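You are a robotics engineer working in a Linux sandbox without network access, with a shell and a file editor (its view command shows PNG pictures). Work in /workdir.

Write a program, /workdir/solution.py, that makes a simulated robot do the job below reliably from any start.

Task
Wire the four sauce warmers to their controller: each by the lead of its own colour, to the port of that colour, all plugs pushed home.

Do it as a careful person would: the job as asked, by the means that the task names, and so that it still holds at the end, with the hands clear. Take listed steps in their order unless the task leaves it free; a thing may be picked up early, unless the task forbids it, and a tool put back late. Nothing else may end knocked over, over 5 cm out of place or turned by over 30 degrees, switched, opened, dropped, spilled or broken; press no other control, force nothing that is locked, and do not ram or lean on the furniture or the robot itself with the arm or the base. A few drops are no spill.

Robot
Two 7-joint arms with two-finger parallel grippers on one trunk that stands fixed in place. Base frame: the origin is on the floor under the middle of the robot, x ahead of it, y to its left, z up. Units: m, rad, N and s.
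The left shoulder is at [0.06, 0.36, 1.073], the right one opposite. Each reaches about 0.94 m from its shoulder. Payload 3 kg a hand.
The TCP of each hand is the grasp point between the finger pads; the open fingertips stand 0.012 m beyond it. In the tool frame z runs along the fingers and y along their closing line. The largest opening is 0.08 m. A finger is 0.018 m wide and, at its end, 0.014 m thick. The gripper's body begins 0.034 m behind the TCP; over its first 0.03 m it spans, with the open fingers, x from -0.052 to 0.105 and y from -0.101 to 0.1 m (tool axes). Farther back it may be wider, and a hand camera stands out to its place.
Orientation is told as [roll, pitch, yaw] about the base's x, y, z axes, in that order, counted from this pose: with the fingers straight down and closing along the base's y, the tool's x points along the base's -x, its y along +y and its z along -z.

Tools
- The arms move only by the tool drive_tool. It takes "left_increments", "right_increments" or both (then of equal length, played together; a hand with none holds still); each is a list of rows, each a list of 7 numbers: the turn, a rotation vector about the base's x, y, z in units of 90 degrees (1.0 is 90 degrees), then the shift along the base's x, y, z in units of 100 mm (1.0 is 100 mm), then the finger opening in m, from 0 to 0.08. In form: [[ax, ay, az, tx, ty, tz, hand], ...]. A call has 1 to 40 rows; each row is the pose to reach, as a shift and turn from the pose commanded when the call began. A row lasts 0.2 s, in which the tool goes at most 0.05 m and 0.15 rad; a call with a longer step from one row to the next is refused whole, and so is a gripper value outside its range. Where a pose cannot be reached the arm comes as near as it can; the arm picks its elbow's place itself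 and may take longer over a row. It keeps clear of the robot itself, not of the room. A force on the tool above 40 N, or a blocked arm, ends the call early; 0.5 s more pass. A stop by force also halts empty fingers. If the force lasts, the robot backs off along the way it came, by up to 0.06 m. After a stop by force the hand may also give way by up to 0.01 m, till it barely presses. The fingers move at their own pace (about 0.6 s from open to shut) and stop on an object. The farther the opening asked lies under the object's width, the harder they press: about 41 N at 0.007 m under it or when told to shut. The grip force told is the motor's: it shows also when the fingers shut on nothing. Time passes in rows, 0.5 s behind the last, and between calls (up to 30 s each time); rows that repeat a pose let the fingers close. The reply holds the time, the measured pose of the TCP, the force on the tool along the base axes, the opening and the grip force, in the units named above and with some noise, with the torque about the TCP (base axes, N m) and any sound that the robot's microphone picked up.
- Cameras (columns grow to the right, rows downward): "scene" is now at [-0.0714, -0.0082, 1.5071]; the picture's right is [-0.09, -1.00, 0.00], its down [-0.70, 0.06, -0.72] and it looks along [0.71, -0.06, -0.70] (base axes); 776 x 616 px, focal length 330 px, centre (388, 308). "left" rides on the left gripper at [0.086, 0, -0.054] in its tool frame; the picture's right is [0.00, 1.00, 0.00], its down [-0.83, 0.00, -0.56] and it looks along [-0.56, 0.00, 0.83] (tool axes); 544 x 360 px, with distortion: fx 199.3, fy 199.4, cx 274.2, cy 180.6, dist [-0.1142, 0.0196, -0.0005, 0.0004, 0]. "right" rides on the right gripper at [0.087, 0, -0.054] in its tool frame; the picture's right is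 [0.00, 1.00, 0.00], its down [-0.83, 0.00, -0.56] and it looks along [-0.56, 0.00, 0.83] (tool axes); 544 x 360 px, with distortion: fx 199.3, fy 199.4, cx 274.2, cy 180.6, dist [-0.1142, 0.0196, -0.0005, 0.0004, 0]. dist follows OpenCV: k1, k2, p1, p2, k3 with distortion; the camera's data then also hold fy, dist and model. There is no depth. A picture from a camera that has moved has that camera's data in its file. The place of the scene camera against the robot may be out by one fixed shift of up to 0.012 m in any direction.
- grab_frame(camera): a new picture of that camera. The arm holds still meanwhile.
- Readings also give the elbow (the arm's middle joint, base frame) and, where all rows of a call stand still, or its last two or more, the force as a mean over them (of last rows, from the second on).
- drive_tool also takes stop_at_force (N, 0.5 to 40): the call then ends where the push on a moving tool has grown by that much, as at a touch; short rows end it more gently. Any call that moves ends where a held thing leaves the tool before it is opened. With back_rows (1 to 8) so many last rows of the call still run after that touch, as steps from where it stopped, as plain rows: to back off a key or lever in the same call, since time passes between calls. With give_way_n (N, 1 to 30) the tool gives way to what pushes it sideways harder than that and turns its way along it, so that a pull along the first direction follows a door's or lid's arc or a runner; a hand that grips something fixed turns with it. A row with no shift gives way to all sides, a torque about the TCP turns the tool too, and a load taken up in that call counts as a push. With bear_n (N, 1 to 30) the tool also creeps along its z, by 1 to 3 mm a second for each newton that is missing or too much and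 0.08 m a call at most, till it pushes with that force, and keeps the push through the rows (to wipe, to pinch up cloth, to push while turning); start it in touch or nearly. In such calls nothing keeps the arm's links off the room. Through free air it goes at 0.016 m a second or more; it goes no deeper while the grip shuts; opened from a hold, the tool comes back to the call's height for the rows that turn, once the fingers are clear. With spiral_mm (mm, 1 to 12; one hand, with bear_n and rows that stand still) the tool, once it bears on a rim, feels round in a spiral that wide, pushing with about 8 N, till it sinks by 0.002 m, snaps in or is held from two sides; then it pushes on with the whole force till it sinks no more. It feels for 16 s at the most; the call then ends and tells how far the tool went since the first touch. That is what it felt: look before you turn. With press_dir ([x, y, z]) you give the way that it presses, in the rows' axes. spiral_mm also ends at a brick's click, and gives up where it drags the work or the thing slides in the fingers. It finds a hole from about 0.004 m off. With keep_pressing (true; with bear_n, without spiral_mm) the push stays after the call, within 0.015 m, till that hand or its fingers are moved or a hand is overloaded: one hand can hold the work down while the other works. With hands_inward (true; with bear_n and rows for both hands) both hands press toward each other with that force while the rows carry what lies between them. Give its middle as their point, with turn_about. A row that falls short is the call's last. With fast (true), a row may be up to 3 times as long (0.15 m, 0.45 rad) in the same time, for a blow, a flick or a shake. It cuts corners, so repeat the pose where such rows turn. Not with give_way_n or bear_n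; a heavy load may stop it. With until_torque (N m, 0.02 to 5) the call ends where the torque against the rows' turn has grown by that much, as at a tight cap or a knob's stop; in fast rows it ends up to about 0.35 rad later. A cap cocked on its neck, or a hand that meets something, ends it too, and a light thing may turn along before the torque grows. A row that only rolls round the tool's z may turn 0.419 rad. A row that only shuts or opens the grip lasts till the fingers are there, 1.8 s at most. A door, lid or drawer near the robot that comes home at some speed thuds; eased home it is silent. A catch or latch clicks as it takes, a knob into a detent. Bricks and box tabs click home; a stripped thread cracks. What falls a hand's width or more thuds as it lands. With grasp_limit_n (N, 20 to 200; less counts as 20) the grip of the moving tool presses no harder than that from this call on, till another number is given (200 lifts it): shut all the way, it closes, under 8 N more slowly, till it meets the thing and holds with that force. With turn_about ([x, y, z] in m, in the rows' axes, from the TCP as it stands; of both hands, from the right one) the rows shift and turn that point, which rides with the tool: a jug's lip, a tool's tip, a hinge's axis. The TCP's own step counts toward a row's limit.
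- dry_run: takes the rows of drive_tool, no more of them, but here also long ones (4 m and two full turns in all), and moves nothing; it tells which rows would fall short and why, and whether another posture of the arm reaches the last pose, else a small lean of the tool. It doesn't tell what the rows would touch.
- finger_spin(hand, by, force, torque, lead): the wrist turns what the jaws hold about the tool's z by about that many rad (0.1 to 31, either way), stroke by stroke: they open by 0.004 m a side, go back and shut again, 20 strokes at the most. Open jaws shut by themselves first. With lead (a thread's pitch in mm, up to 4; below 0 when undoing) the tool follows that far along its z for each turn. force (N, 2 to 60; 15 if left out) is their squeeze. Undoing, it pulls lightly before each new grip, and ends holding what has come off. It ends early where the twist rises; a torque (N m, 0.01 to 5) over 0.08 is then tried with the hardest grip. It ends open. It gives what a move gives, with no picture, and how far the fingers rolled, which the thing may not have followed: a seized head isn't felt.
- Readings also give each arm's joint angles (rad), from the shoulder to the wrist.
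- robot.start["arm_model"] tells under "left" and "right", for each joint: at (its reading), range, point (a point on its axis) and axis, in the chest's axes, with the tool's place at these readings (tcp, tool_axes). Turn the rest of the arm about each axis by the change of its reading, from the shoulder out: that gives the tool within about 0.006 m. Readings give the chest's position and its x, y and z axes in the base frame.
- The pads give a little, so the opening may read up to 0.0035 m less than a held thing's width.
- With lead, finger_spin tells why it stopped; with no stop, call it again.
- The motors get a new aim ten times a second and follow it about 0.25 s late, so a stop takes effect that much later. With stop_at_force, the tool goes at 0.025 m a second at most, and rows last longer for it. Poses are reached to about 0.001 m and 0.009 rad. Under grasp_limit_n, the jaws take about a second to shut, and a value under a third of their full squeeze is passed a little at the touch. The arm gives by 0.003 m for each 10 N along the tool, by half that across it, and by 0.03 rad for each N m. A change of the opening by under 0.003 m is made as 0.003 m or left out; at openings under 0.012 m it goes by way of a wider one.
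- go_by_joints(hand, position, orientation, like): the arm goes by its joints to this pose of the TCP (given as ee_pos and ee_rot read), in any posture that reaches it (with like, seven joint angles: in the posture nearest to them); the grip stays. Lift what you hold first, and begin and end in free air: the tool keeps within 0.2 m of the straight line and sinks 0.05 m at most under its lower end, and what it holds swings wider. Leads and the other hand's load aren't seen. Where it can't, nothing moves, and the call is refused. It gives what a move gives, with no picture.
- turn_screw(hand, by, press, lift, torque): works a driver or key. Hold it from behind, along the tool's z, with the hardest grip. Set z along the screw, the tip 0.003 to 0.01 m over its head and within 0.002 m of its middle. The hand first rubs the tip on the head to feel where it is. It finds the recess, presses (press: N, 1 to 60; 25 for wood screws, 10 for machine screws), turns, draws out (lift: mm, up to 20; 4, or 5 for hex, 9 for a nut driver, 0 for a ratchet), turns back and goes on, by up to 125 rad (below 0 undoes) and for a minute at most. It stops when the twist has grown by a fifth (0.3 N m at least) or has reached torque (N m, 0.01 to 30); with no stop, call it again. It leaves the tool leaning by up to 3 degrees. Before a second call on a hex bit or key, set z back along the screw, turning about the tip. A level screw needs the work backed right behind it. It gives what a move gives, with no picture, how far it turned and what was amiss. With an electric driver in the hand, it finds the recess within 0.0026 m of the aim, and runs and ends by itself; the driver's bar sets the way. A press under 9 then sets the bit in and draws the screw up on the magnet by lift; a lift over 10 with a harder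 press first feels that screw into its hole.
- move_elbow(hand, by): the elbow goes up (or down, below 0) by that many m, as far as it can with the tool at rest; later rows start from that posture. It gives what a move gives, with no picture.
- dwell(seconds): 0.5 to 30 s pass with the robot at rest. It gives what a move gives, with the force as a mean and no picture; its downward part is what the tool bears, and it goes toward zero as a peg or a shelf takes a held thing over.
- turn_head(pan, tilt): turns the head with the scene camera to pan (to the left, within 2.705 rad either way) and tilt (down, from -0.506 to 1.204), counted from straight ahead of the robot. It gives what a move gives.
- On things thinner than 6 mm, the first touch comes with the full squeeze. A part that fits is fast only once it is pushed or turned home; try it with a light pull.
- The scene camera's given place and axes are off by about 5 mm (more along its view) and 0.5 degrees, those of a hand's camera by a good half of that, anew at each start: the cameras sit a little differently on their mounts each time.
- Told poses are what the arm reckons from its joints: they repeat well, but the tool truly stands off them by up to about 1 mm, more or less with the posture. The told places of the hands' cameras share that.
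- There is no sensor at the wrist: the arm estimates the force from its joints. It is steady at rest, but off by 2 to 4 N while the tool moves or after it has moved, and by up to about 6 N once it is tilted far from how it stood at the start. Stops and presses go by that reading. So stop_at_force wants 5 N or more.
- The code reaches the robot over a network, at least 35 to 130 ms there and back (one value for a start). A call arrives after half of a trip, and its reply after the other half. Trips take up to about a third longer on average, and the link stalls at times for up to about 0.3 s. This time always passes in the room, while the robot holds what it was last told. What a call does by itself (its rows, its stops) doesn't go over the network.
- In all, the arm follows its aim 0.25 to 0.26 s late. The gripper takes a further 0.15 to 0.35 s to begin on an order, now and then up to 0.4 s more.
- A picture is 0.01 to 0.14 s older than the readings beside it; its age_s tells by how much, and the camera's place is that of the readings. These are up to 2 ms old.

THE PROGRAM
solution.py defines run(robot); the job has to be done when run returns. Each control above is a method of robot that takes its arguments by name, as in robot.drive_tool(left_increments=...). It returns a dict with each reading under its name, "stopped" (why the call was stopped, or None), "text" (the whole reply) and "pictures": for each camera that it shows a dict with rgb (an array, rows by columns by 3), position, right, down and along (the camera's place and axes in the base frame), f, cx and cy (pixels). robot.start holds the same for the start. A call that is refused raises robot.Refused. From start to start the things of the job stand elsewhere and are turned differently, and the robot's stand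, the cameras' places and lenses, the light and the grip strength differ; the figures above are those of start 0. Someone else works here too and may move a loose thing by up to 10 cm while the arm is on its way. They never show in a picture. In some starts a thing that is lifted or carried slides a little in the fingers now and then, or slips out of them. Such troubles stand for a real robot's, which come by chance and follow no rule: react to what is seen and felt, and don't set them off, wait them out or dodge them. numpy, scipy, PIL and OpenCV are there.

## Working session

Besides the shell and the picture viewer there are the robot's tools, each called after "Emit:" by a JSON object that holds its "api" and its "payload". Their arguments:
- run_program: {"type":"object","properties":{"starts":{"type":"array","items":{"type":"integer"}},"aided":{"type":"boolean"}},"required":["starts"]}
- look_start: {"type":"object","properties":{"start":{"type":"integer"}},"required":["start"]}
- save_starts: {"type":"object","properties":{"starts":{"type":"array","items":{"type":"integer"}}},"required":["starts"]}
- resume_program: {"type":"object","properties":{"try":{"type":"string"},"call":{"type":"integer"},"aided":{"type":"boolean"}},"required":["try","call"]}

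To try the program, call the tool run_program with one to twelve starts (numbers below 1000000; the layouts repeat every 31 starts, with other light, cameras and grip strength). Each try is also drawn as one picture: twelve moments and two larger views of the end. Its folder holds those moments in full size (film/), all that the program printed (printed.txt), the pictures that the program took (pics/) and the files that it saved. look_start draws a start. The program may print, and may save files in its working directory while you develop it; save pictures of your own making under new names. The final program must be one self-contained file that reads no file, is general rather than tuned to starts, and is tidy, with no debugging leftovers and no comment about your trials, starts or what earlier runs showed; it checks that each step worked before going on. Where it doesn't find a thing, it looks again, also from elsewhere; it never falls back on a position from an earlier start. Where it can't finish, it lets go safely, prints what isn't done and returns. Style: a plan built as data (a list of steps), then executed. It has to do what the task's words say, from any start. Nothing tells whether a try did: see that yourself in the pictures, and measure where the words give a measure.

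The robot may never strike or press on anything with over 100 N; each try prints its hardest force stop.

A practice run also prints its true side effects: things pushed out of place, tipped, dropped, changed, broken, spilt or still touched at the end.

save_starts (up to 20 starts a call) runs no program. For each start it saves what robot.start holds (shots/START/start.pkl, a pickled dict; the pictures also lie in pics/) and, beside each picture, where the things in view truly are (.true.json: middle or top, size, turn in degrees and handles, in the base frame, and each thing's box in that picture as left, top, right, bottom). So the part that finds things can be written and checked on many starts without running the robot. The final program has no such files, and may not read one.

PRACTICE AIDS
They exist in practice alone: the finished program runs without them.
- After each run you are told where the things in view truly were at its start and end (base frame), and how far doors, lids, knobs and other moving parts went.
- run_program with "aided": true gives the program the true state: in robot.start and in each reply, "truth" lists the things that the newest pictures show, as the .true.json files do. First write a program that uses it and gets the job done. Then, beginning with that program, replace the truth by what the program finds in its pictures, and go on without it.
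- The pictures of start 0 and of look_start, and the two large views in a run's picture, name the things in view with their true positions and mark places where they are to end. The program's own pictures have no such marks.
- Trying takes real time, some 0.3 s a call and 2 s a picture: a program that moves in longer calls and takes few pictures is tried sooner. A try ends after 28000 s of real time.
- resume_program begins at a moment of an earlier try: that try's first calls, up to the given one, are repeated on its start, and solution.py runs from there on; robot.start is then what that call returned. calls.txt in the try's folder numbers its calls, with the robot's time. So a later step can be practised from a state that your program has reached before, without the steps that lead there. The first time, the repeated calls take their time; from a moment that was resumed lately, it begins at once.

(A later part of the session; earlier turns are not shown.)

```bash
cd /workdir/dev && cat p5_bench.py
```

```text
# ---------------------------------------------------------------- the table

@dataclass(frozen=True)
class Socket:
    box: str
    colour: str

    def __str__(self):
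        return f"the {self.colour} port" if self.box == CONTROLLER else f"the {self.colour} warmer"

    @property
    def partner(self):
        """The socket for the other end of the lead."""
        return Socket(self.colour if self.box == CONTROLLER else CONTROLLER, self.colour)


class Bench:
    """What is known of the things on the table, and where that leaves room for a hand."""

    def __init__(self):
        self.table_z = BENCH_HEIGHT
        self.boxes = {}
        self.loose = []             # plugs that lie on the table
        self.filled = set()         # sockets with a plug in them
        self.home = set()           # those of them where it is fully in
        self.views = []             # of the whole table

    def plug_at(self, socket, gap=0.0):
        """A plug in line with a socket, a gap short of being home."""
        box = self.boxes[socket.box]
        origin = box.socket(socket.colour) - heading(box.yaw) * (PLUG_HALF_LENGTH + gap)
        return Plug(socket.colour, origin, box.yaw)

    def table_only(self, view):
        """The view without the boxes and the plugs that stick in them."""
        solids = [part for box in self.boxes.values() for part in box_outlines(box)]
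        return view.without(solids + [plug_corners(self.plug_at(socket)) for socket in self.filled])

    def update_box(self, name, views, area=None):
        """Find a box again where it was, else in the area. Tells whether it was seen."""
        known = self.boxes.get(name)
        if known is not None:
            box, agreeing = fit_box(views, replace(known, origin=self.at_height(known.origin, SOCKET_HEIGHT)),
                                    height_doubt=0.001)
            if agreeing > 0.5:
                self.boxes[name] = box
                return True
        box = area and find_box(views, name, area, self.table_z)
        if box:
            self.boxes[name] = replace(box, colours=known.colours) if known else box
        return bool(box)

    def update_plugs(self, views):
        """Find all loose plugs in front of the boxes."""
        views = [self.table_only(view) for view in views]
        fronts = np.array([box.origin for box in self.boxes.values()])
        area = (fronts[:, 0].min() - 0.32, fronts[:, 0].max() + 0.03,
                fronts[:, 1].min() - 0.25, fronts[:, 1].max() + 0.25)
        self.loose = []
        for colour in COLOURS:
            count = 2 - sum(socket.colour == colour for socket in self.filled)
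            if count:
                self.loose += find_plugs(views, colour, area, self.table_z)[:count]

    def at_height(self, point, height):
        return np.array([point[0], point[1], self.table_z + height])

    def nearest_box(self, point):
        return min(self.boxes.values(), key=lambda box: distance_from_box(box, point))

    def room(self, poses, opening, apart_from=None):
        """The least distance of the hand from the boxes and from the plugs that stick in them."""
        hand = np.vstack([HAND_POINTS, finger_points(opening)])
        points = np.vstack([carry(pose.place, hand) for pose in poses])
        gaps = [distance_from_box(box, points).min() for box in self.boxes.values()]
        gaps += [distance_from_plug(self.plug_at(socket), points).min() for socket in self.filled - {apart_from}]
        body = min(carry(pose.place, HAND_POINTS)[:, 2].min() for pose in poses)
        return min([body - self.table_z - 0.003, *gaps])

    def room_from_loose(self, pose, opening, plug):
        """The least distance of the hand from the loose plugs other than this one."""
        points = carry(pose.place, np.vstack([HAND_POINTS, finger_points(opening)]))
        return min((distance_from_plug(other, points).min() for other in self.others(plug)), default=1.0)

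    def others(self, plug):
        return [other for other in self.loose
                if other.colour != plug.colour or np.linalg.norm(other.origin - plug.origin) > 0.012]

    def clutter(self, points, colours, views=None):
        """How far leads of these colours cover each of the points; what is hidden counts a little."""
        covered, seen = 0.0, False
        for view, colour in itertools.product(views or self.views, colours):
            value, visible = view.look_up(colour, points)
            covered, seen = np.maximum(covered, value * visible), seen | visible
        return np.where(seen, covered, 0.2)

    def free_places(self, ideal, colour, yaws):
        """Places for a plug in front of the boxes, the best first."""
        patch = grid(np.linspace(-0.02, 0.025, 16), np.linspace(-0.03, 0.03, 21), [-0.004])
        line = self.boxes[CONTROLLER].origin[0]
        places = []
        for x, y, yaw in grid(line - np.linspace(0.07, 0.15, 7), ideal[1] + np.linspace(-0.12, 0.12, 17), yaws):
            plug = Plug(colour, self.at_height((x, y), PLUG_HALF_WIDTH), yaw)
            covered = self.clutter(carry(plug.place, patch), set(COLOURS) - {colour}).mean()
            near = min((np.linalg.norm(other.origin - plug.origin) for other in self.loose), default=1.0)
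            cost = (np.linalg.norm((plug.origin - ideal)[:2]) + 0.05 * abs(yaw - yaws[0])
                    + 1.5 * covered + 5 * max(0.0, 0.06 - near))
            places.append((cost, plug))
        return [plug for _, plug in sorted(places, key=lambda place: place[0])]

    def route(self, start, goal, opening, lowest):
        """Corners of a way that rises, crosses clear of the boxes, and comes down at the goal."""
        for height, detour in itertools.product((0.07, 0.095, 0.125, 0.165), (0.0, 0.05)):
            if height >= lowest:
                z = max(self.table_z + height, min(start.position[2], goal.position[2]))
                first, last = (pose.at_height(max(z, pose.position[2])) for pose in (start, goal))
                state = (np.array([*first.position, first.yaw, first.tilt, first.roll])
                         + [*last.position, last.yaw, last.tilt, last.roll]) / 2
                legs = [first, Pose(state[:3] - [detour, 0, 0], *state[3:]), last] if detour else [first, last]
                poses = [pose for a, b in zip(legs, legs[1:]) for pose in a.steps_to(b, 0.015, 0.1)]
                if self.room(poses, opening) > 0.012:
                    break
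        return legs + [goal]

    def grasp_for(self, plug, view=None):
        """The best pose for taking a plug off the table, or None if there is no room for the hand."""
        options = []
        for back, turn in grid([0.003, 0.0, 0.006], [0.0, 0.15, -0.15, 0.3, -0.3]):
            z = max(plug.origin[2], self.table_z + PLUG_HALF_WIDTH) + 0.0092
            pose = Pose(plug.origin - back * heading(plug.yaw), plug.yaw + turn).at_height(z)
            room = self.room([pose], FINGER_GAP)
            if room > 0.003 and self.room_from_loose(pose, FINGER_GAP, plug) > 0.001:
                cost = abs(turn) + 30 * abs(back - 0.003) + 50 * max(0.0, 0.008 - room)
                options.append((cost, pose))
        return min(options, key=lambda option: option[0], default=(0, None))[1]

    def rake_for(self, plug):
        """Where shut fingers come down behind a plug to draw it into the open, and how far they go."""
        box = self.nearest_box(plug.origin)
        fingers, options = finger_points(0.0), []
        for turn, along, tilt, roll in grid([0.0, 0.25, -0.25, 0.5, -0.5], [-0.011, -0.02, 0.0],
                                            [TILT, 0.38], [0.0, 0.17, -0.17, 0.34, -0.34]):
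            pose = Pose(plug.origin + along * heading(plug.yaw), box.yaw + turn, tilt, roll)
            pose = pose.shifted(0.01, up=self.table_z + 0.003 - carry(pose.place, fingers)[:, 2].min())
            while distance_from_plug(plug, carry(pose.place, fingers)).min() < 0.0025:
                pose = pose.shifted(0.001)
            room = min(self.room([pose], 0.0), self.room_from_loose(pose, 0.0, plug) + 0.002)
            slant = abs(math.cos(plug.yaw - pose.yaw))
            cost = (0.4 * abs(turn) + 0.7 * slant + 15 * abs(along + 0.011) + 2 * (tilt - TILT) + abs(roll)
                    + 200 * max(0.0, 0.004 - room))
            options.append((cost, pose))
        pose = min(options, key=lambda option: option[0])[1]
        for way in np.arange(0.02, 0.13, 0.005):
            grasp = Pose(self.at_height(plug.origin - way * heading(pose.yaw), 0.0157), plug.yaw)
            if self.room([grasp.shifted(-0.003)], FINGER_GAP) > 0.008:
                break
        return pose, way + 0.004

    def in_the_way(self, plug, yaw, way):
        """The loose plug that this one would come too near on its way back from the boxes, if any."""
        track = plug.origin - np.outer(np.linspace(0, way, 8), heading(yaw))
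        near = [other for other in self.others(plug) if distance_from_plug(other, track).min() < 0.028]
        return min(near, key=lambda other: other.origin[0], default=None)
```

```bash
cd /workdir/dev && cat p6_job.py x_log.py x_tail.py build.sh
```

```text
# ---------------------------------------------------------------- the job

class Job:
    """The robot's skills. Each checks what it did and raises Trouble if it went wrong."""

    def __init__(self, robot):
        self.arms = [Arm(robot, hand) for hand in HANDS]
        self.bench = Bench()

    # -------- getting about

    def travel(self, arm, goal, opening=None):
        """Go to a pose over the boxes' heads, with the other arm out of the way."""
        for other in self.arms:
            if other is not arm:
                self.park(other)
        self.cross(arm, goal, opening)

    def cross(self, arm, goal, opening=None):
        goal = arm.unwound(goal)
        if arm.held:
            arm.go(*self.bench.route(arm.pose, goal, 2 * PLUG_HALF_WIDTH, 0.07), stride=0.025)
        else:
            first, *rest = self.bench.route(arm.pose, goal, max(arm.opening, opening or 0.0), 0.12)
            if first.position[2] > arm.pose.position[2] + 0.005:
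                arm.go(first, stride=0.03)
            arm.go(*rest, opening=opening)

    def park(self, arm):
        rest = Pose(self.bench.at_height((0.47, 0.42 * arm.side), 0.27), 0.0, 0.0)
        if np.linalg.norm(arm.pose.position - rest.position) > 0.02:
            self.cross(arm, rest)

    # -------- looking

    def overlook(self, arm, shift=(0.0, 0.0, 0.0)):
        """Bring a hand high over its half of the table."""
        self.cross(arm, Pose(self.bench.at_height((0.6, 0.2 * arm.side), 0.24) + shift, 0.0, 0.0), 0.08)

    def calibrate(self):
        """Learn each hand camera's colour cast and its true place on the tool."""
        for arm in self.arms:
            for shift in VANTAGE_SHIFTS:
                self.overlook(arm, np.array(shift) * [1, arm.side, 1])
                arm.go(replace(arm.pose, tilt=-0.3))
                views = [arm.look()]
                arm.grip(0.035)
                views.append(arm.look())
                mount = calibrate_mount(views)
                if mount is not None:
                    arm.eye.mount = mount
                    break
            self.overlook(arm)
            arm.eye.cast = measure_cast(arm.look(), self.bench.table_z)

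    def survey(self, colour=None):
        """Find the boxes and the loose plugs; looks from elsewhere while any are missing."""
        bench, views = self.bench, []
        for shift in VANTAGE_SHIFTS:
            for arm in sorted(self.arms, key=lambda arm: arm.pose.position[2]):
                self.overlook(arm, np.array(shift) * [1, arm.side, 1])
                views.append(arm.look())
            bench.views = views[-2:]
            for name in (CONTROLLER, *COLOURS):
                bench.update_box(name, bench.views, (0.6, 1.05, -0.65, 0.65))
            if len(bench.boxes) <= len(COLOURS):
                continue
            bench.update_plugs(views)
            if colour is None or any(plug.colour == colour for plug in bench.loose):
                return
        raise Trouble(f"found no loose {colour} plug" if len(bench.boxes) > len(COLOURS) else "not all boxes were found")

    def feel_table(self):
        """Measure the table's height with a light touch on a bare spot."""
        bench = self.bench
        front = bench.boxes[CONTROLLER].origin
        place = bench.free_places(front - [0.12, 0, 0], None, [0.0])[0]
        pose = Pose(bench.at_height(place.origin, 0.032), 0.0)
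        arm = max(self.arms, key=lambda arm: arm.spare_reach(pose))
        self.travel(arm, pose, 0.0)
        if not arm.lower(0.035, 6.0):
            raise Trouble("the table wasn't felt")
        bench.table_z = carry(arm.pose.place, finger_points(0.0))[:, 2].min()

    def look_closely(self, arm, plug):
        """Find a loose plug again from near by, with the boxes and plugs round it."""
        bench = self.bench
        self.travel(arm, Pose(bench.at_height(plug.origin, 0.125), 0.0, 0.05).shifted(-0.05), 0.08)
        view = arm.look()
        for name, box in list(bench.boxes.items()):
            if distance_from_box(box, plug.origin) < 0.16:
                bench.update_box(name, [view])
        view = bench.table_only(view)
        for colour in {other.colour for other in bench.loose if np.linalg.norm(other.origin - plug.origin) < 0.1}:
            for seen in find_plugs([view], colour, around(plug.origin, 0.11), bench.table_z)[:2]:
                bench.loose = bench.others(seen) + [seen]
                if colour == plug.colour and np.linalg.norm(seen.origin - plug.origin) < 0.02:
                    plug, view.plug = seen, seen
        if not hasattr(view, "plug"):
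            raise Trouble(f"the {plug.colour} plug isn't where it was")
        return plug, view

    def inspect(self, socket):
        """Look at a socket from near by and note whether its plug is home."""
        bench = self.bench
        plug = bench.plug_at(socket)
        pose = Pose(bench.at_height(plug.origin, 0.125), plug.yaw, 0.1).shifted(-0.03)
        arm = min(self.arms, key=lambda arm: np.linalg.norm(arm.pose.position - pose.position) + (arm.spare_reach(pose) < 0))
        self.travel(arm, pose, 0.08)
        view = arm.look()
        if not bench.update_box(socket.box, [view], around(plug.origin, 0.13)):
            raise Trouble(f"{socket} isn't in sight")
        gap = measure_seat([view], bench.boxes[socket.box], socket.colour)
        note('seat', socket, gap)
        (bench.filled.discard if gap is None else bench.filled.add)(socket)
        (bench.home.add if gap is not None and gap < 0.003 else bench.home.discard)(socket)

    # -------- moving plugs on the table

    def rake(self, arm, pose, way):
        """Draw a plug away from the boxes with shut fingers."""
        self.travel(arm, pose.shifted(up=0.045), 0.0)
        arm.lower(arm.pose.position[2] - pose.position[2])
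        short = arm.pose.position[2] - pose.position[2]
        if short < 0.006:
            arm.go(arm.pose.shifted(-way), stride=0.012)
        arm.go(arm.pose.shifted(0.004), arm.pose.shifted(0.004, up=0.04), stride=0.02)
        if short >= 0.006:
            raise Trouble("the fingers didn't get behind the plug")

    def pick_up(self, arm, plug, grasp, side_view):
        """Take a plug by the sides of its body."""
        bench = self.bench
        self.travel(arm, grasp.shifted(up=0.04), FINGER_GAP)
        view = arm.look()
        plug, agreeing = fit_plug([side_view, view], plug, [0.003, 0.003, 0.002, 0.15, 0.08])
        note('hover', plug, agreeing)
        grasp = bench.grasp_for(plug)
        if agreeing < 0.45 or grasp is None:
            raise Trouble(f"the {plug.colour} plug can't be taken as it lies")
        arm.go(grasp.shifted(up=0.022), stride=0.015)
        arm.lower(arm.pose.position[2] - grasp.position[2])
        if arm.pose.position[2] > grasp.position[2] + 0.0055:
            raise Trouble("the fingers met something beside the plug")
        arm.grip(0.0)
        if not 0.0105 < arm.opening < 0.0145:
            arm.grip(FINGER_GAP)
            raise Trouble(f"the fingers didn't shut on the {plug.colour} plug")
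        offset = turned("z", -arm.pose.yaw) @ (plug.origin - arm.pose.position)
        arm.held = Plug(plug.colour, offset * [1, 0, 1], 0.0, plug.pitch)
        bench.loose = bench.others(plug)
        self.check_hold(arm, arm.look())

    def check_hold(self, arm, view):
        """See how the plug sits in the fingers now."""
        held = fit_held_plug(view, arm.held) if arm.opening > 0.009 else None
        note('held', arm.held, '->', held)
        if held is None:
            raise Trouble(f"the {arm.held.colour} plug isn't properly in the fingers")
        arm.held = held

    def put_down(self, arm, ideal, taker):
        """Lay the held plug on a free place near the ideal one, where the taker can get it."""
        bench = self.bench
        level = replace(arm.held, pitch=0.0)
        for place in bench.free_places(ideal, arm.held.colour, [0.0, 0.4, -0.4]):
            pose = pose_holding(level, place)
            if min(arm.spare_reach(pose), taker.spare_reach(pose) - 0.015) > 0 and bench.room([pose], FINGER_GAP) > 0.012:
                break
        else:
            raise Trouble("there is no free place for the plug")
        note('put', place)
        self.travel(arm, pose.shifted(up=0.02))
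        self.let_go(arm)

    def let_go(self, arm):
        """Lower the hand to the table and open it."""
        arm.lower(arm.pose.position[2] - self.bench.table_z - 0.0155, 6.0)
        arm.grip(FINGER_GAP)
        arm.held = None
        arm.go(arm.pose.shifted(up=0.04), stride=0.02)

    # -------- plugging in

    def roll_for(self, socket, held):
        """The roll about the plug that leaves the hand most room at a socket, if it needs any."""
        def cost(roll):
            poses = [pose_holding(held, self.bench.plug_at(socket, gap), roll) for gap in (0.001, 0.02, 0.04)]
            return abs(roll) + 200 * max(0.0, 0.003 - self.bench.room(poses, 2 * PLUG_HALF_WIDTH, socket))

        return min(np.linspace(-0.6, 0.6, 13), key=cost)

    def line_up(self, arm, socket):
        """Bring the held plug in front of a socket and measure both in one picture."""
        bench = self.bench
        for _ in range(4):
            roll = self.roll_for(socket, arm.held)
            aim = bench.plug_at(socket, 0.035)
            pose = pose_holding(arm.held, aim, roll)
            if np.linalg.norm(pose.position - arm.pose.position) > 0.045:
                self.travel(arm, pose.shifted(up=0.025))
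            arm.go(pose, stride=0.012)
            view = arm.look()
            self.check_hold(arm, view)
            view = view.without([plug_corners(aim)])
            if not bench.update_box(socket.box, [view], around(aim.origin, 0.15)):
                raise Trouble(f"{socket} isn't in sight")
            note('box', bench.boxes[socket.box])
            if np.linalg.norm(bench.plug_at(socket, 0.035).origin - aim.origin) < 0.012:
                return roll
        raise Trouble(f"{socket} doesn't keep its place")

    def push_home(self, arm, yaw, stroke):
        """Push the held plug along its axis till it snaps in. Tells whether it did."""
        way = heading(yaw)
        reply = arm.nudge([way * depth for depth in np.linspace(0, stroke, math.ceil(stroke / 0.0015) + 1)[1:]])
        for _ in range(5):
            if "snap" in reply["text"] or reply["stopped"] or -arm.force @ way > 32:
                break
            reply = arm.nudge([way * 0.001, way * 0.002, way * 0.002])
        if not reply["stopped"]:
            arm.nudge([way * min(0.0, 0.00017 * (arm.force @ way))] * 2)
        return "snap" in reply["text"]

    def plug_in(self, arm, socket):
        bench = self.bench
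        for _ in range(3):
            roll = self.line_up(arm, socket)
            arm.go(pose_holding(arm.held, bench.plug_at(socket, PIN_LENGTH + 0.004), roll), stride=0.01)
            if self.push_home(arm, bench.boxes[socket.box].yaw, PIN_LENGTH + 0.006):
                break
            note('NO SNAP'); arm.look()
            arm.go(arm.pose.shifted(-0.025), stride=0.005)
        else:
            raise Trouble(f"the plug doesn't go into {socket}")
        arm.grip(0.022)
        arm.held = None
        bench.filled.add(socket)
        arm.go(arm.pose.shifted(up=0.04), stride=0.02)
        self.inspect(socket)

    # -------- deciding what to do next

    def plug_for(self, socket):
        """Of the lead's loose plugs, the one that keeps the lead from crossing itself."""
        bench = self.bench
        plugs = [plug for plug in bench.loose if plug.colour == socket.colour]
        ahead = sum(heading(plug.yaw) for plug in plugs)
        left = np.cross(UP, ahead)
        side = np.sign((bench.plug_at(socket).origin - bench.plug_at(socket.partner).origin)[1])
        return max(plugs, key=lambda plug: side * plug.origin @ left)

    def serving(self, socket):
        """The arms that reach a socket."""
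        pose = Pose(self.bench.plug_at(socket, 0.003).origin + 0.009 * UP, self.bench.boxes[socket.box].yaw)
        arms = sorted(self.arms, key=lambda arm: -arm.spare_reach(pose))
        return arms[:1] + [arm for arm in arms[1:] if arm.spare_reach(pose) > 0.005]

    def advance(self, plug, socket, to_socket=True):
        """Do one thing that brings a plug nearer to a socket: rake, hand over or plug in."""
        bench = self.bench
        serving = self.serving(socket)
        rough = Pose(bench.at_height(plug.origin, 0.016), plug.yaw)
        able = [arm for arm in serving if arm.spare_reach(rough) > 0.005]
        arm = max(able or self.arms, key=lambda arm: arm.spare_reach(rough))
        plug, view = self.look_closely(arm, plug)
        grasp = bench.grasp_for(plug)
        note('advance', plug, socket, arm.hand, [a.hand for a in serving], grasp)
        if grasp is None:
            pose, way = bench.rake_for(plug)
            blocker = bench.in_the_way(plug, pose.yaw, way)
            note('rake', pose, way, bench.room([pose], 0.0), 'blocker', blocker)
            if blocker and to_socket:
                other = socket.partner if blocker.colour == plug.colour else Socket(CONTROLLER, blocker.colour)
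                return self.advance(blocker, other, False)
            return self.rake(max([arm, *self.arms], key=lambda arm: arm.spare_reach(pose) > 0.005), pose, way)
        if not arm.can_follow([grasp.shifted(up=0.11), grasp]):
            arm = next(other for other in self.arms if other is not arm)
            note('other arm')
        self.pick_up(arm, plug, grasp, view)
        if to_socket and arm in serving:
            return self.plug_in(arm, socket)
        target = bench.plug_at(socket).origin
        ideal = np.array([bench.boxes[CONTROLLER].origin[0] - 0.11, np.clip(target[1], -0.13, 0.13), 0.0])
        self.put_down(arm, ideal, serving[0])

    def recover(self):
        """Free the hands after trouble."""
        for arm in self.arms:
            try:
                if arm.held and arm.opening > 0.009:
                    self.put_down(arm, arm.pose.position - [0.08, 0, 0], arm)
            except Trouble:
                self.let_go(arm)
            arm.held = None

    def connect(self, socket):
        """Get a plug of its colour home in a socket."""
        for _ in range(8):
            if socket in self.bench.home:
                return
            try:
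                self.survey(socket.colour)
                self.advance(self.plug_for(socket), socket)
            except Trouble as trouble:
                note('TROUBLE', socket, trouble)
                self.recover()
        if socket not in self.bench.home:
            raise Trouble(f"no plug is home in {socket}")

    def stand_clear(self):
        for arm in self.arms:
            self.park(arm)


VANTAGE_SHIFTS = (0.0, 0.0, 0.0), (-0.05, 0.09, -0.04), (0.04, -0.07, -0.05)


def wiring_plan(job):
    """The steps, side by side and from the controller outward, so that long leads lie on top."""
    middle = job.bench.boxes[CONTROLLER].origin[1]
    offsets = {colour: job.bench.boxes[colour].origin[1] - middle for colour in COLOURS}
    colours = sorted(COLOURS, key=lambda colour: (offsets[colour] > 0, abs(offsets[colour])))
    sockets = [Socket(box, colour) for colour in colours for box in (CONTROLLER, colour)]
    return [(job.connect, socket) for socket in sockets] + [(job.inspect, socket) for socket in sockets]


def execute(plan):
    for action, *arguments in plan:
        try:
            note('STEP', action.__name__, *arguments)
            action(*arguments)
        except Trouble as trouble:
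            print("Trouble:", trouble)


def run(robot):
    job = Job(robot)
    execute([(job.calibrate,), (job.survey,), (job.feel_table,)])
    note('table', job.bench.table_z)
    execute(wiring_plan(job))
    execute([(job.stand_clear,)])
    print("home:", len(job.bench.home))


# ---- dev only
import pickle, time
_LOG = open('log.txt', 'a')
np.set_printoptions(precision=4, suppress=True, linewidth=200)
def log(*a): print(*a, file=_LOG, flush=True)
class Spy:
    def __init__(s, r): s.r = r; s.start = r.start; s.Refused = r.Refused; s.n = 0; s.calls = 0; s.truth = r.start.get('truth'); s.last = dict(r.start); s.tag = ''
    def __getattr__(s, name):
        def call(**kw):
            t = time.time(); rep = getattr(s.r, name)(**kw); s.calls += 1
            s.truth = rep.get('truth', s.truth)
            if name == 'grab_frame':
                s.n += 1; pickle.dump({**s.last, **rep, 'cam': kw['camera']}, open(f'p{s.n:03d}_{s.tag}_{kw["camera"]}.pkl', 'wb'))
                log(f'  #{s.calls} pic {s.n} {kw["camera"]}')
            elif name == 'dry_run': log(f'  #{s.calls} dry', [k for k in rep if 'short' in k], '%.1fs' % (time.time() - t))
            else:
                s.last.update(rep)
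                for h in HANDS:
                    if h + '_increments' in kw or kw.get('hand') == h:
                        extra = [l for l in rep['text'].split('\n') if 'joints allow' not in l and not l.startswith(('left_', 'right_', 'clock', 'chest', 'head', 'truth'))]
                        log(f"  #{s.calls} [{rep['clock']:.1f} {time.time()-t:.0f}s] {h[0]}{len(kw.get(h+'_increments',[]))}", rep[h+'_ee_pos'], rep[h+'_ee_rot'], 'F', rep[h+'_wrist_force'], 'op', rep[h+'_opening'], {k: v for k, v in kw.items() if 'incr' not in k} or '', rep['stopped'] or '', extra or '')
            return rep
        return call
def tplugs(spy, c): return [np.array(t['centre']) for t in spy.truth or [] if t['name'] == c + ' plug']
def _fmt(a):
    if isinstance(a, Plug): return f"{a.colour}{np.round(a.origin*1000,1)} y{math.degrees(a.yaw):.0f} p{math.degrees(a.pitch):.1f}"
    if isinstance(a, Box): return f"{np.round(a.origin*1000,1)} y{math.degrees(a.yaw):.1f}"
    if isinstance(a, Pose): return f"P{np.round(a.position*1000)} y{math.degrees(a.yaw):.0f} t{a.tilt:.2f} r{a.roll:.2f}"
    if isinstance(a, float): return f"{a:.4f}"
    return str(a)
def note(*a):
    log(*map(_fmt, a))
    if _SPY.truth:
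        for x in a:
            if isinstance(x, Plug) and x.origin[2] > .5 and a[0] in ('hover', 'advance'):
                P = tplugs(_SPY, x.colour)
                if P: log('      err', np.round((x.origin - min(P, key=lambda p: np.linalg.norm(p - x.origin))) * 1000, 1)); break
_run = run
def run(robot):
    global _SPY
    _SPY = Spy(robot)
    try: _run(_SPY)
    except Exception:
        import traceback; log(traceback.format_exc()); print(traceback.format_exc()[-400:])
#!/bin/bash
cd /workdir/dev
P="p0_head.py p1_vision.py p2_plugs.py p3_space.py p4_arm.py p5_bench.py p6_job.py"
if [ "$1" = final ]; then cat $P | grep -v '^ *note(' > ../solution.py; else cat $P x_log.py x_tail.py $2 > ../solution.py; fi
cd ..; python3 -m py_compile solution.py; python3 -m pyflakes solution.py 2>/dev/null; wc -l solution.py
```

```bash
cd /workdir/dev && cat t_common.py seq.py mont.py; ls ../runs | head -100
```

```text
import sys,pickle,glob,time,json; sys.path.insert(0,'/workdir/dev')
for _f in ('p0_head','p1_vision','p2_plugs','p3_space'):
    try: exec(compile(open(f'/workdir/dev/{_f}.py').read(),_f,'exec'))
    except FileNotFoundError: pass
from mont import mont
A=np.array
np.set_printoptions(precision=1,suppress=True,linewidth=200)
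STARTS=[0,1,3,5,7,10,13,17,20,23,28,29]
def rd(f): return pickle.load(open(f,'rb'))
def mkview(d,eyes): return View(d['pictures'][d['cam']],eyes[d['cam']],d[d['cam']+'_opening'])
def session(s):
    st=rd(f'/workdir/shots/{s}/start.pkl'); eyes={h:Eye(st,h) for h in HANDS}
    D={f.split('/')[-1][:-4]:rd(f) for f in sorted(glob.glob(f'/workdir/runs/009_start{s}/p0*.pkl'))}
    for h in HANDS:
        ov=[d for k,d in D.items() if 'over' in k and d['cam']==h][0]
        eyes[h].cast=measure_cast(mkview(ov,eyes),.74)
        m=calibrate_mount([mkview(d,eyes) for k,d in D.items() if '_cal_' in k and d['cam']==h][:2])
        if m is None: print('cal failed',s,h)
        else: eyes[h].mount=m
    T={}
    for d in list(D.values())[::-1]:
        for t in d['truth']: T[t['name'] if 'plug' not in t['name'] else (t['name'],round(t['centre'][0]*50),round(t['centre'][1]*50))]=t
    return eyes,D,T
NAMES={'red':'gravy warmer','yellow':'curry warmer','green':'pesto warmer','blue':'cream warmer','controller':'warmer controller'}
def truebox(t):
    a=math.radians(t['yaw']+90); c=A(t['centre'])-heading(a)*t['size'][1]/2; c[2]=.7742; return c,a

def layout(s):
    T={}
    for f in glob.glob(f'/workdir/shots/{s}/pics/*.true.json'):
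        j=json.load(open(f)); j=j if isinstance(j,list) else j.get('things',j)
        for t in j: T[(t['name'],tuple(t['centre']))]=t
    T=list(T.values()); boxes={}; plugs=[]
    for c,n in NAMES.items():
        for t in T:
            if t['name']==n: boxes[c]=Box((c,) if c!='controller' else ('yellow','red','blue','green'),*truebox(t))
    for c in COLOURS:
        P=[A(t['centre']) for t in T if t['name']==c+' plug']; L=[A(t['centre']) for t in T if t['name']==c+' lead']
        if len(P)==2:
            d=P[0]-P[1]; n=A([d[1],-d[0],0]); n*=np.sign(n@(P[0]-L[0]))
            plugs+=[Plug(c,p,math.atan2(n[1],n[0])) for p in sorted(P,key=lambda p:p[0])]
    return boxes,plugs
# python3 seq.py rundir [first last cols] : top views of each survey
from t_common import *
import re,os
run=glob.glob('/workdir/runs/'+sys.argv[1]+'*')[0]
lo,hi=(int(sys.argv[2]),int(sys.argv[3])) if len(sys.argv)>3 else (0,9999)
N=int(sys.argv[4]) if len(sys.argv)>4 else 12
fs=[f for f in sorted(glob.glob(run+'/p[0-9]*.pkl')) if lo<=int(re.findall(r'/p(\d+)',f)[0])<=hi]
res=.00175
X,Y=np.meshgrid(np.arange(.93,.43,-res),np.arange(.55,-.55,-res),indexing='ij'); P=np.dstack([X,Y,0*X+.744])
cur={}; out=[]; lab=[]; last=None
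for f in fs:
    d=rd(f); h=d['cam']
    if h=='scene': continue
    pos=d[h+'_ee_pos']
    if abs(pos[2]-.98)>.015 or abs(d[h+'_ee_rot'][1])>.1: continue
    v=View.__new__(View); v.picture=d['pictures'][h]; v.camera=picture_frame(v.picture)
    uv=v.project(P).astype(np.float32); cur[h]=cv2.remap(v.picture['rgb'],uv[...,0],uv[...,1],cv2.INTER_CUBIC)
    if len(cur)==2:
        im=np.where((Y>0)[...,None],cur['left'],cur['right']); cur={}
        small=cv2.GaussianBlur(im[100:260].astype(np.float32),(0,0),1.5); small=small[...,0]-small[...,2]+abs(small[...,0]-small[...,1])
        if last is None or np.mean(abs(small-last)>25)>.002: out.append(im); lab.append(os.path.basename(f)[:4]+' t=%.0f'%d['clock'])
        last=small
print(len(out),lab)
mont(out[:N],3,'/workdir/dev/a.png',lab[:N])
import sys,pickle,cv2,numpy as np
def mont(ims,cols,out,labels=None,scale=1):
    h=max(i.shape[0] for i in ims); w=max(i.shape[1] for i in ims); L=[]
    for k,i in enumerate(ims):
        c=np.zeros((h,w,3),np.uint8); c[:i.shape[0],:i.shape[1]]=i
        if scale!=1: c=cv2.resize(c,None,fx=scale,fy=scale,interpolation=cv2.INTER_CUBIC if scale>1 else cv2.INTER_AREA)
        if labels: cv2.putText(c,str(labels[k]),(3,14),0,.45,(255,255,255),1)
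        L.append(c)
    while len(L)%cols: L.append(L[0]*0)
    cv2.imwrite(out,np.vstack([np.hstack(L[i:i+cols]) for i in range(0,len(L),cols)])[...,::-1])
if __name__=='__main__':
    cols=int(sys.argv[1]); sc=float(sys.argv[2]); ims=[]
    for f in sys.argv[3:]:
        d=pickle.load(open(f,'rb')); im=d['pictures'][d['cam']]['rgb']
        ims.append(im[::-1,::-1] if d['cam']!='scene' else cv2.resize(im,(454,360)))
    mont(ims,cols,'/workdir/dev/a.png',[f.split('/')[-1] for f in sys.argv[3:]],sc)
002_start1
004_start2
005_start2
006_start2
007_start2
008_start2
009_start0
009_start1
009_start10
009_start13
009_start17
009_start20
009_start23
009_start28
009_start29
009_start3
009_start5
009_start7
010_start2
011_start15
011_start25
011_start6
011_start9
012_start0
012_start2
012_start20
012_start3
```

```bash
cd /workdir/runs && ls 012_start2 | grep -v pkl; for s in 2; do grep -v "^  #" 012_start$s/log.txt | cut -c1-170 | head -170; done
```

```text
calls.txt
film
film.png
log.txt
pics
printed.txt
solution.py
STEP calibrate
STEP survey
STEP feel_table
table 0.7404
STEP connect the green port
advance green[647.5 -55.2 746.9] y100 p0.1 the green port right ['right', 'left'] P[648. -58. 756.] y100 t0.30 r0.00
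      err [-0.5  0.8  0.9]
hover green[646.6 -55.7 747. ] y98 p-3.9 0.8028
      err [-1.4  0.3  1. ]
held green[ 3.4 -0.  -9. ] y0 p-3.9 -> green[ 3.4  0.1 -9.2] y0 p-4.0
held green[ 3.4  0.1 -9.2] y0 p-4.0 -> green[ 3.6  0.1 -8.8] y0 p-1.7
box [771.1   5.6 774.1] y-1.9
seat the green port 0.0014
STEP connect the green warmer
advance green[691.3 -48.8 746.9] y100 p0.1 the green warmer right ['right'] None
      err [-0.7  0.2  0.9]
rake P[711. -56. 758.] y12 t0.30 r0.00 0.0790 0.0120 blocker None
TROUBLE the green warmer the fingers didn't get behind the plug
advance green[691.3 -48.4 746.9] y101 p0.1 the green warmer right ['right'] None
      err [-0.7  0.6  0.9]
rake P[711. -55. 758.] y12 t0.30 r0.00 0.0790 0.0117 blocker None
TROUBLE the green warmer the fingers didn't get behind the plug
advance green[691.2 -48.5 746.9] y101 p0.1 the green warmer right ['right'] None
      err [-0.8  0.5  0.9]
rake P[711. -55. 758.] y12 t0.30 r0.00 0.0790 0.0118 blocker None
TROUBLE the green warmer the fingers didn't get behind the plug
advance green[691.5 -48.9 746.9] y101 p0.1 the green warmer right ['right'] None
      err [-0.5  0.1  0.9]
rake P[711. -56. 758.] y12 t0.30 r0.00 0.0790 0.0118 blocker None
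TROUBLE the green warmer the fingers didn't get behind the plug
advance green[691.3 -48.5 746.9] y101 p0.1 the green warmer right ['right'] None
      err [-0.7  0.5  0.9]
rake P[711. -55. 758.] y12 t0.30 r0.00 0.0790 0.0118 blocker None
TROUBLE the green warmer the fingers didn't get behind the plug
advance green[691.5 -48.6 746.9] y101 p0.1 the green warmer right ['right'] None
      err [-0.5  0.4  0.9]
rake P[711. -56. 758.] y12 t0.30 r0.00 0.0790 0.0117 blocker None
TROUBLE the green warmer the fingers didn't get behind the plug
advance green[691.4 -48.3 746.9] y101 p0.1 the green warmer right ['right'] None
      err [-0.6  0.7  0.9]
rake P[711. -55. 758.] y12 t0.30 r0.00 0.0790 0.0117 blocker None
TROUBLE the green warmer the fingers didn't get behind the plug
advance green[691.4 -48.2 746.9] y101 p0.1 the green warmer right ['right'] None
      err [-0.6  0.8  0.9]
rake P[711. -55. 758.] y12 t0.30 r0.00 0.0790 0.0117 blocker None
TROUBLE the green warmer the fingers didn't get behind the plug
STEP connect the blue port
advance blue[709.9 104.9 746.9] y299 p-0.0 the blue port left ['right', 'left'] None
      err [0.9 0.9 0.9]
rake P[726. 120. 760.] y13 t0.30 r0.17 0.0690 0.0049 blocker blue[671.3  83.6 746.9] y298 p-0.0
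advance blue[670.2  82.3 746.9] y299 p-0.1 the blue warmer right ['right'] P[669.  85. 756.] y316 t0.30 r0.00
      err [ 0.2 -0.7  0.9]
hover blue[670.7  82.  746.9] y299 p1.1 0.9155
      err [ 0.7 -1.   0.9]
held blue[ 6.2 -0.  -9.1] y0 p1.1 -> blue[ 6.5  0.1 -8.8] y0 p-3.3
put blue[ 674.5 -145.   746.9] y0 p0.0
advance blue[713.4 104.6 746.9] y326 p-0.0 the blue port left ['right', 'left'] None
      err [1.4 1.6 0.9]
rake P[727. 122. 760.] y28 t0.38 r-0.17 0.0440 0.0046 blocker None
advance blue[689.9  77.7 746.9] y311 p-0.0 the blue port left ['right', 'left'] None
      err [0.9 0.7 0.9]
rake P[701.  96. 758.] y29 t0.30 r0.00 0.0390 0.0135 blocker None
advance blue[696.8  91.7 746.9] y320 p0.0 the blue port left ['right', 'left'] P[694.  94. 756.] y337 t0.30 r0.00
      err [1.8 0.7 0.9]
hover blue[695.5  91.4 748.2] y321 p-0.0 0.9296
      err [0.5 0.4 2.2]
held blue[ 2.9 -0.  -9.1] y0 p-0.0 -> blue[ 3.5  0.  -9.1] y-0 p-3.7
held blue[ 3.5  0.  -9.1] y-0 p-3.7 -> blue[ 4.  0. -9.] y0 p-3.1
box [771.2   5.2 775.7] y-2.0
seat the blue port 0.0016
STEP connect the blue warmer
advance blue[ 674.9 -144.2  746.9] y321 p-0.1 the blue warmer right ['right'] P[ 673. -142.  756.] y321 t0.30 r0.00
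      err [-0.1 -0.2 -0.1]
hover blue[ 674.8 -144.3  747.7] y322 p-0.9 0.9286
      err [-0.2 -0.3  0.7]
held blue[ 3.2 -0.  -8.8] y0 p-0.9 -> blue[ 3.   0.1 -9. ] y0 p-6.2
held blue[ 3.   0.1 -9. ] y0 p-6.2 -> blue[ 3.6  0.1 -8.5] y-0 p-2.1
TROUBLE the blue warmer the blue warmer isn't in sight
put blue[ 672.8 -326.   746.9] y0 p0.0
advance blue[ 676.7 -327.4  746.9] y322 p-0.0 the blue warmer right ['right'] P[ 674. -326.  756.] y322 t0.30 r0.00
      err [ 0.7 -0.4  0.9]
hover blue[ 676.9 -327.4  746.9] y322 p0.7 0.9714
      err [ 0.9 -0.4  0.9]
held blue[ 4.1 -0.  -9.2] y0 p0.7 -> blue[ 4.2  0.1 -9.2] y-0 p-3.7
held blue[ 4.2  0.1 -9.2] y-0 p-3.7 -> blue[ 4.7  0.  -8.7] y-0 p-0.7
TROUBLE the blue warmer the blue warmer isn't in sight
put blue[ 661.3 -324.7  746.9] y0 p0.0
advance blue[ 664.8 -327.2  746.9] y319 p-0.0 the blue warmer right ['right'] P[ 663. -325.  756.] y319 t0.30 r0.00
      err [-0.2 -0.2  0.9]
hover blue[ 665.  -327.3  747. ] y319 p0.2 0.9710
      err [ 0.  -0.3  1. ]
held blue[ 3.3  0.  -9.1] y0 p0.2 -> blue[ 3.5  0.1 -8.9] y0 p-3.7
held blue[ 3.5  0.1 -8.9] y0 p-3.7 -> blue[ 4.1 -0.  -8.6] y-0 p-1.6
TROUBLE the blue warmer the blue warmer isn't in sight
put blue[ 661.4 -324.8  746.9] y0 p0.0
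advance blue[ 666.3 -325.9  746.9] y319 p-0.0 the blue warmer right ['right'] P[ 664. -324.  756.] y319 t0.30 r0.00
      err [0.3 0.1 0.9]
hover blue[ 666.1 -325.9  747.5] y319 p0.1 0.9710
      err [0.1 0.1 1.5]
held blue[ 3.6 -0.  -9. ] y0 p0.1 -> blue[ 3.7 -0.  -9.4] y-0 p-3.9
held blue[ 3.7 -0.  -9.4] y-0 p-3.9 -> blue[ 4.3  0.  -9.1] y-0 p-0.8
box [ 795.1 -391.   775.1] y57.9
held blue[ 4.3  0.  -9.1] y-0 p-0.8 -> blue[ 4.6 -0.1 -8.8] y-0 p-1.0
TROUBLE the blue warmer the blue warmer isn't in sight
put blue[ 688.3 -435.3  746.9] y0 p0.0
advance blue[ 710.8 -476.4  746.9] y318 p-0.0 the blue warmer right ['right'] P[ 709. -474.  756.] y318 t0.30 r0.00
      err [ 1.8 -0.4 -0.1]
hover blue[ 709.5 -476.4  748.5] y317 p0.6 0.9565
      err [ 0.5 -0.4  1.5]
held blue[ 3.3  0.  -8.9] y0 p0.6 -> blue[  3.5   0.1 -10.5] y0 p-4.4
held blue[  3.5   0.1 -10.5] y0 p-4.4 -> blue[ 3.9  0.  -9.9] y-0 p-1.6
box [ 789.5 -387.7  775.1] y59.5
held blue[ 3.9  0.  -9.9] y-0 p-1.6 -> blue[  4.1  -0.2 -10.1] y0 p-2.9
TROUBLE the blue warmer the blue warmer isn't in sight
put blue[ 688.  -432.8  746.9] y0 p0.0
advance blue[ 701.5 -443.6  746.9] y314 p-0.0 the blue warmer right ['right'] P[ 699. -441.  756.] y314 t0.30 r0.00
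      err [ 1.5 -0.6 -1.1]
hover blue[ 700.  -443.5  749. ] y313 p0.0 0.9286
      err [-0.  -0.5  1. ]
held blue[ 3.   0.  -9.3] y0 p0.0 -> blue[  3.4   0.1 -11.1] y-0 p-3.7
held blue[  3.4   0.1 -11.1] y-0 p-3.7 -> blue[  3.7  -0.  -10.6] y-0 p-2.5
box [ 798.3 -392.5  775.1] y60.6
held blue[  3.7  -0.  -10.6] y-0 p-2.5 -> blue[  4.   -0.1 -10.4] y-0 p-1.2
TROUBLE the blue warmer the blue warmer isn't in sight
put blue[ 688.1 -438.2  746.9] y0 p0.0
advance blue[ 698.5 -452.1  746.9] y322 p-0.0 the blue warmer right ['right'] P[ 696. -450.  756.] y322 t0.30 r0.00
      err [ 1.5 -0.1 -1.1]
hover blue[ 696.8 -451.9  749. ] y321 p-1.0 0.9286
      err [-0.2  0.1  1. ]
held blue[ 2.5 -0.  -8.6] y0 p-1.0 -> blue[ 2.8  0.1 -9.5] y0 p-4.0
held blue[ 2.8  0.1 -9.5] y0 p-4.0 -> blue[ 3.4  0.  -9.3] y-0 p-2.7
TROUBLE the blue warmer the blue warmer isn't in sight
put blue[ 674.9 -326.2  746.9] y0 p0.0
advance blue[ 724.8 -369.8  746.9] y328 p0.0 the blue warmer right ['right'] P[ 722. -368.  756.] y328 t0.30 r0.00
      err [ 0.8 -0.8 -0.1]
hover blue[ 723.2 -369.7  748.6] y327 p0.3 0.9714
      err [-0.8 -0.7  1.6]
held blue[ 3.4 -0.  -9.7] y0 p0.3 -> blue[  3.7   0.1 -10.1] y0 p-5.0
held blue[  3.7   0.1 -10.1] y0 p-5.0 -> blue[ 4.2 -0.  -9.6] y0 p-2.7
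TROUBLE the blue warmer the blue warmer isn't in sight
put blue[ 661.5 -325.7  746.9] y0 p0.0
STEP connect the yellow port
advance yellow[555.3 102.1 746.9] y296 p-0.0 the yellow port left ['left', 'right'] None
      err [0.3 1.1 0.9]
rake P[560. 127. 762.] y29 t0.38 r-0.34 0.0240 0.0067 blocker yellow[581.2 118.3 746.9] y292 p-0.0
advance yellow[581.3 118.1 746.9] y292 p-0.0 the yellow warmer left ['left'] None
      err [0.3 1.1 0.9]
rake P[596. 133. 758.] y15 t0.30 r0.00 0.0240 0.0198 blocker yellow[555.6 102.  746.9] y297 p-0.0
advance yellow[550.2  99.2 746.9] y295 p-0.0 the yellow port left ['left', 'right'] None
      err [0.2 0.2 0.9]
rake P[583.  89. 758.] y-28 t0.30 r0.00 0.0240 0.0198 blocker yellow[560.9 112.9 746.9] y-76 p0.0
advance yellow[551.1 100.6 746.9] y293 p-0.0 the yellow warmer left ['left'] None
      err [1.1 1.6 0.9]
rake P[582.  92. 758.] y-28 t0.30 r0.00 0.0240 0.0198 blocker yellow[560.9 112.9 746.9] y-76 p0.0
advance yellow[537.8  99.3 746.9] y286 p-0.1 the yellow port left ['left', 'right'] None
      err [-0.2  1.3  0.9]
rake P[561. 103. 758.] y-14 t0.30 r0.00 0.0240 0.0198 blocker yellow[545.8 122.2 746.9] y-89 p-0.1
advance yellow[546.1 121.8 746.9] y278 p-0.1 the yellow warmer left ['left'] None
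      err [0.1 0.8 0.9]
rake P[565. 133. 758.] y-0 t0.30 r0.00 0.0240 0.0198 blocker yellow[538.2  99.5 746.9] y286 p-0.0
TROUBLE the yellow port found no loose yellow plug
TROUBLE the yellow port found no loose yellow plug
TROUBLE the yellow port found no loose yellow plug
TROUBLE the yellow port found no loose yellow plug
TROUBLE the yellow port found no loose yellow plug
STEP connect the yellow warmer
TROUBLE the yellow warmer found no loose yellow plug
TROUBLE the yellow warmer found no loose yellow plug
TROUBLE the yellow warmer found no loose yellow plug
TROUBLE the yellow warmer found no loose yellow plug
```

View /workdir/start0/pics/000_scene.png

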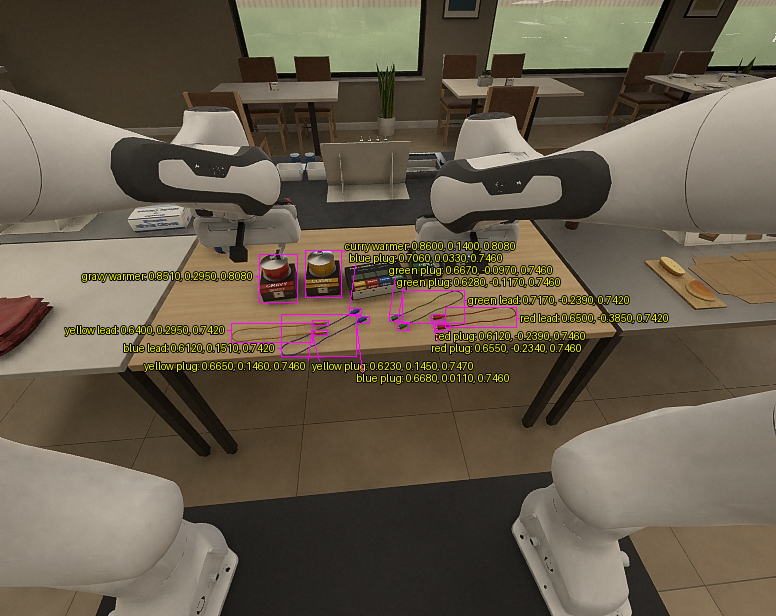

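```bash
cd /workdir/dev && python3 seq.py 012_start2/ 2>&1 | tail -3; ls -d ../runs/012_start2*
```

```text
  File "/workdir/dev/mont.py", line 3, in mont
    h=max(i.shape[0] for i in ims); w=max(i.shape[1] for i in ims); L=[]
ValueError: max() iterable argument is empty
../runs/012_start2
../runs/012_start20
```

```bash
cd /workdir/dev && sed -i "s#run=glob.glob('/workdir/runs/'+sys.argv\[1\]+'\*')\[0\]#run='/workdir/runs/'+sys.argv[1]#" seq.py && python3 seq.py 012_start2 0 9999 15 2>&1 | tail -3
```

```text
18 ['p006 t=13', 'p017 t=71', 'p047 t=256', 'p050 t=277', 'p053 t=298', 'p060 t=330', 'p066 t=361', 'p072 t=391', 'p085 t=458', 'p092 t=497', 'p099 t=535', 'p105 t=568', 'p111 t=598', 'p115 t=620', 'p119 t=642', 'p123 t=664', 'p205 t=920', 'p216 t=982']
```

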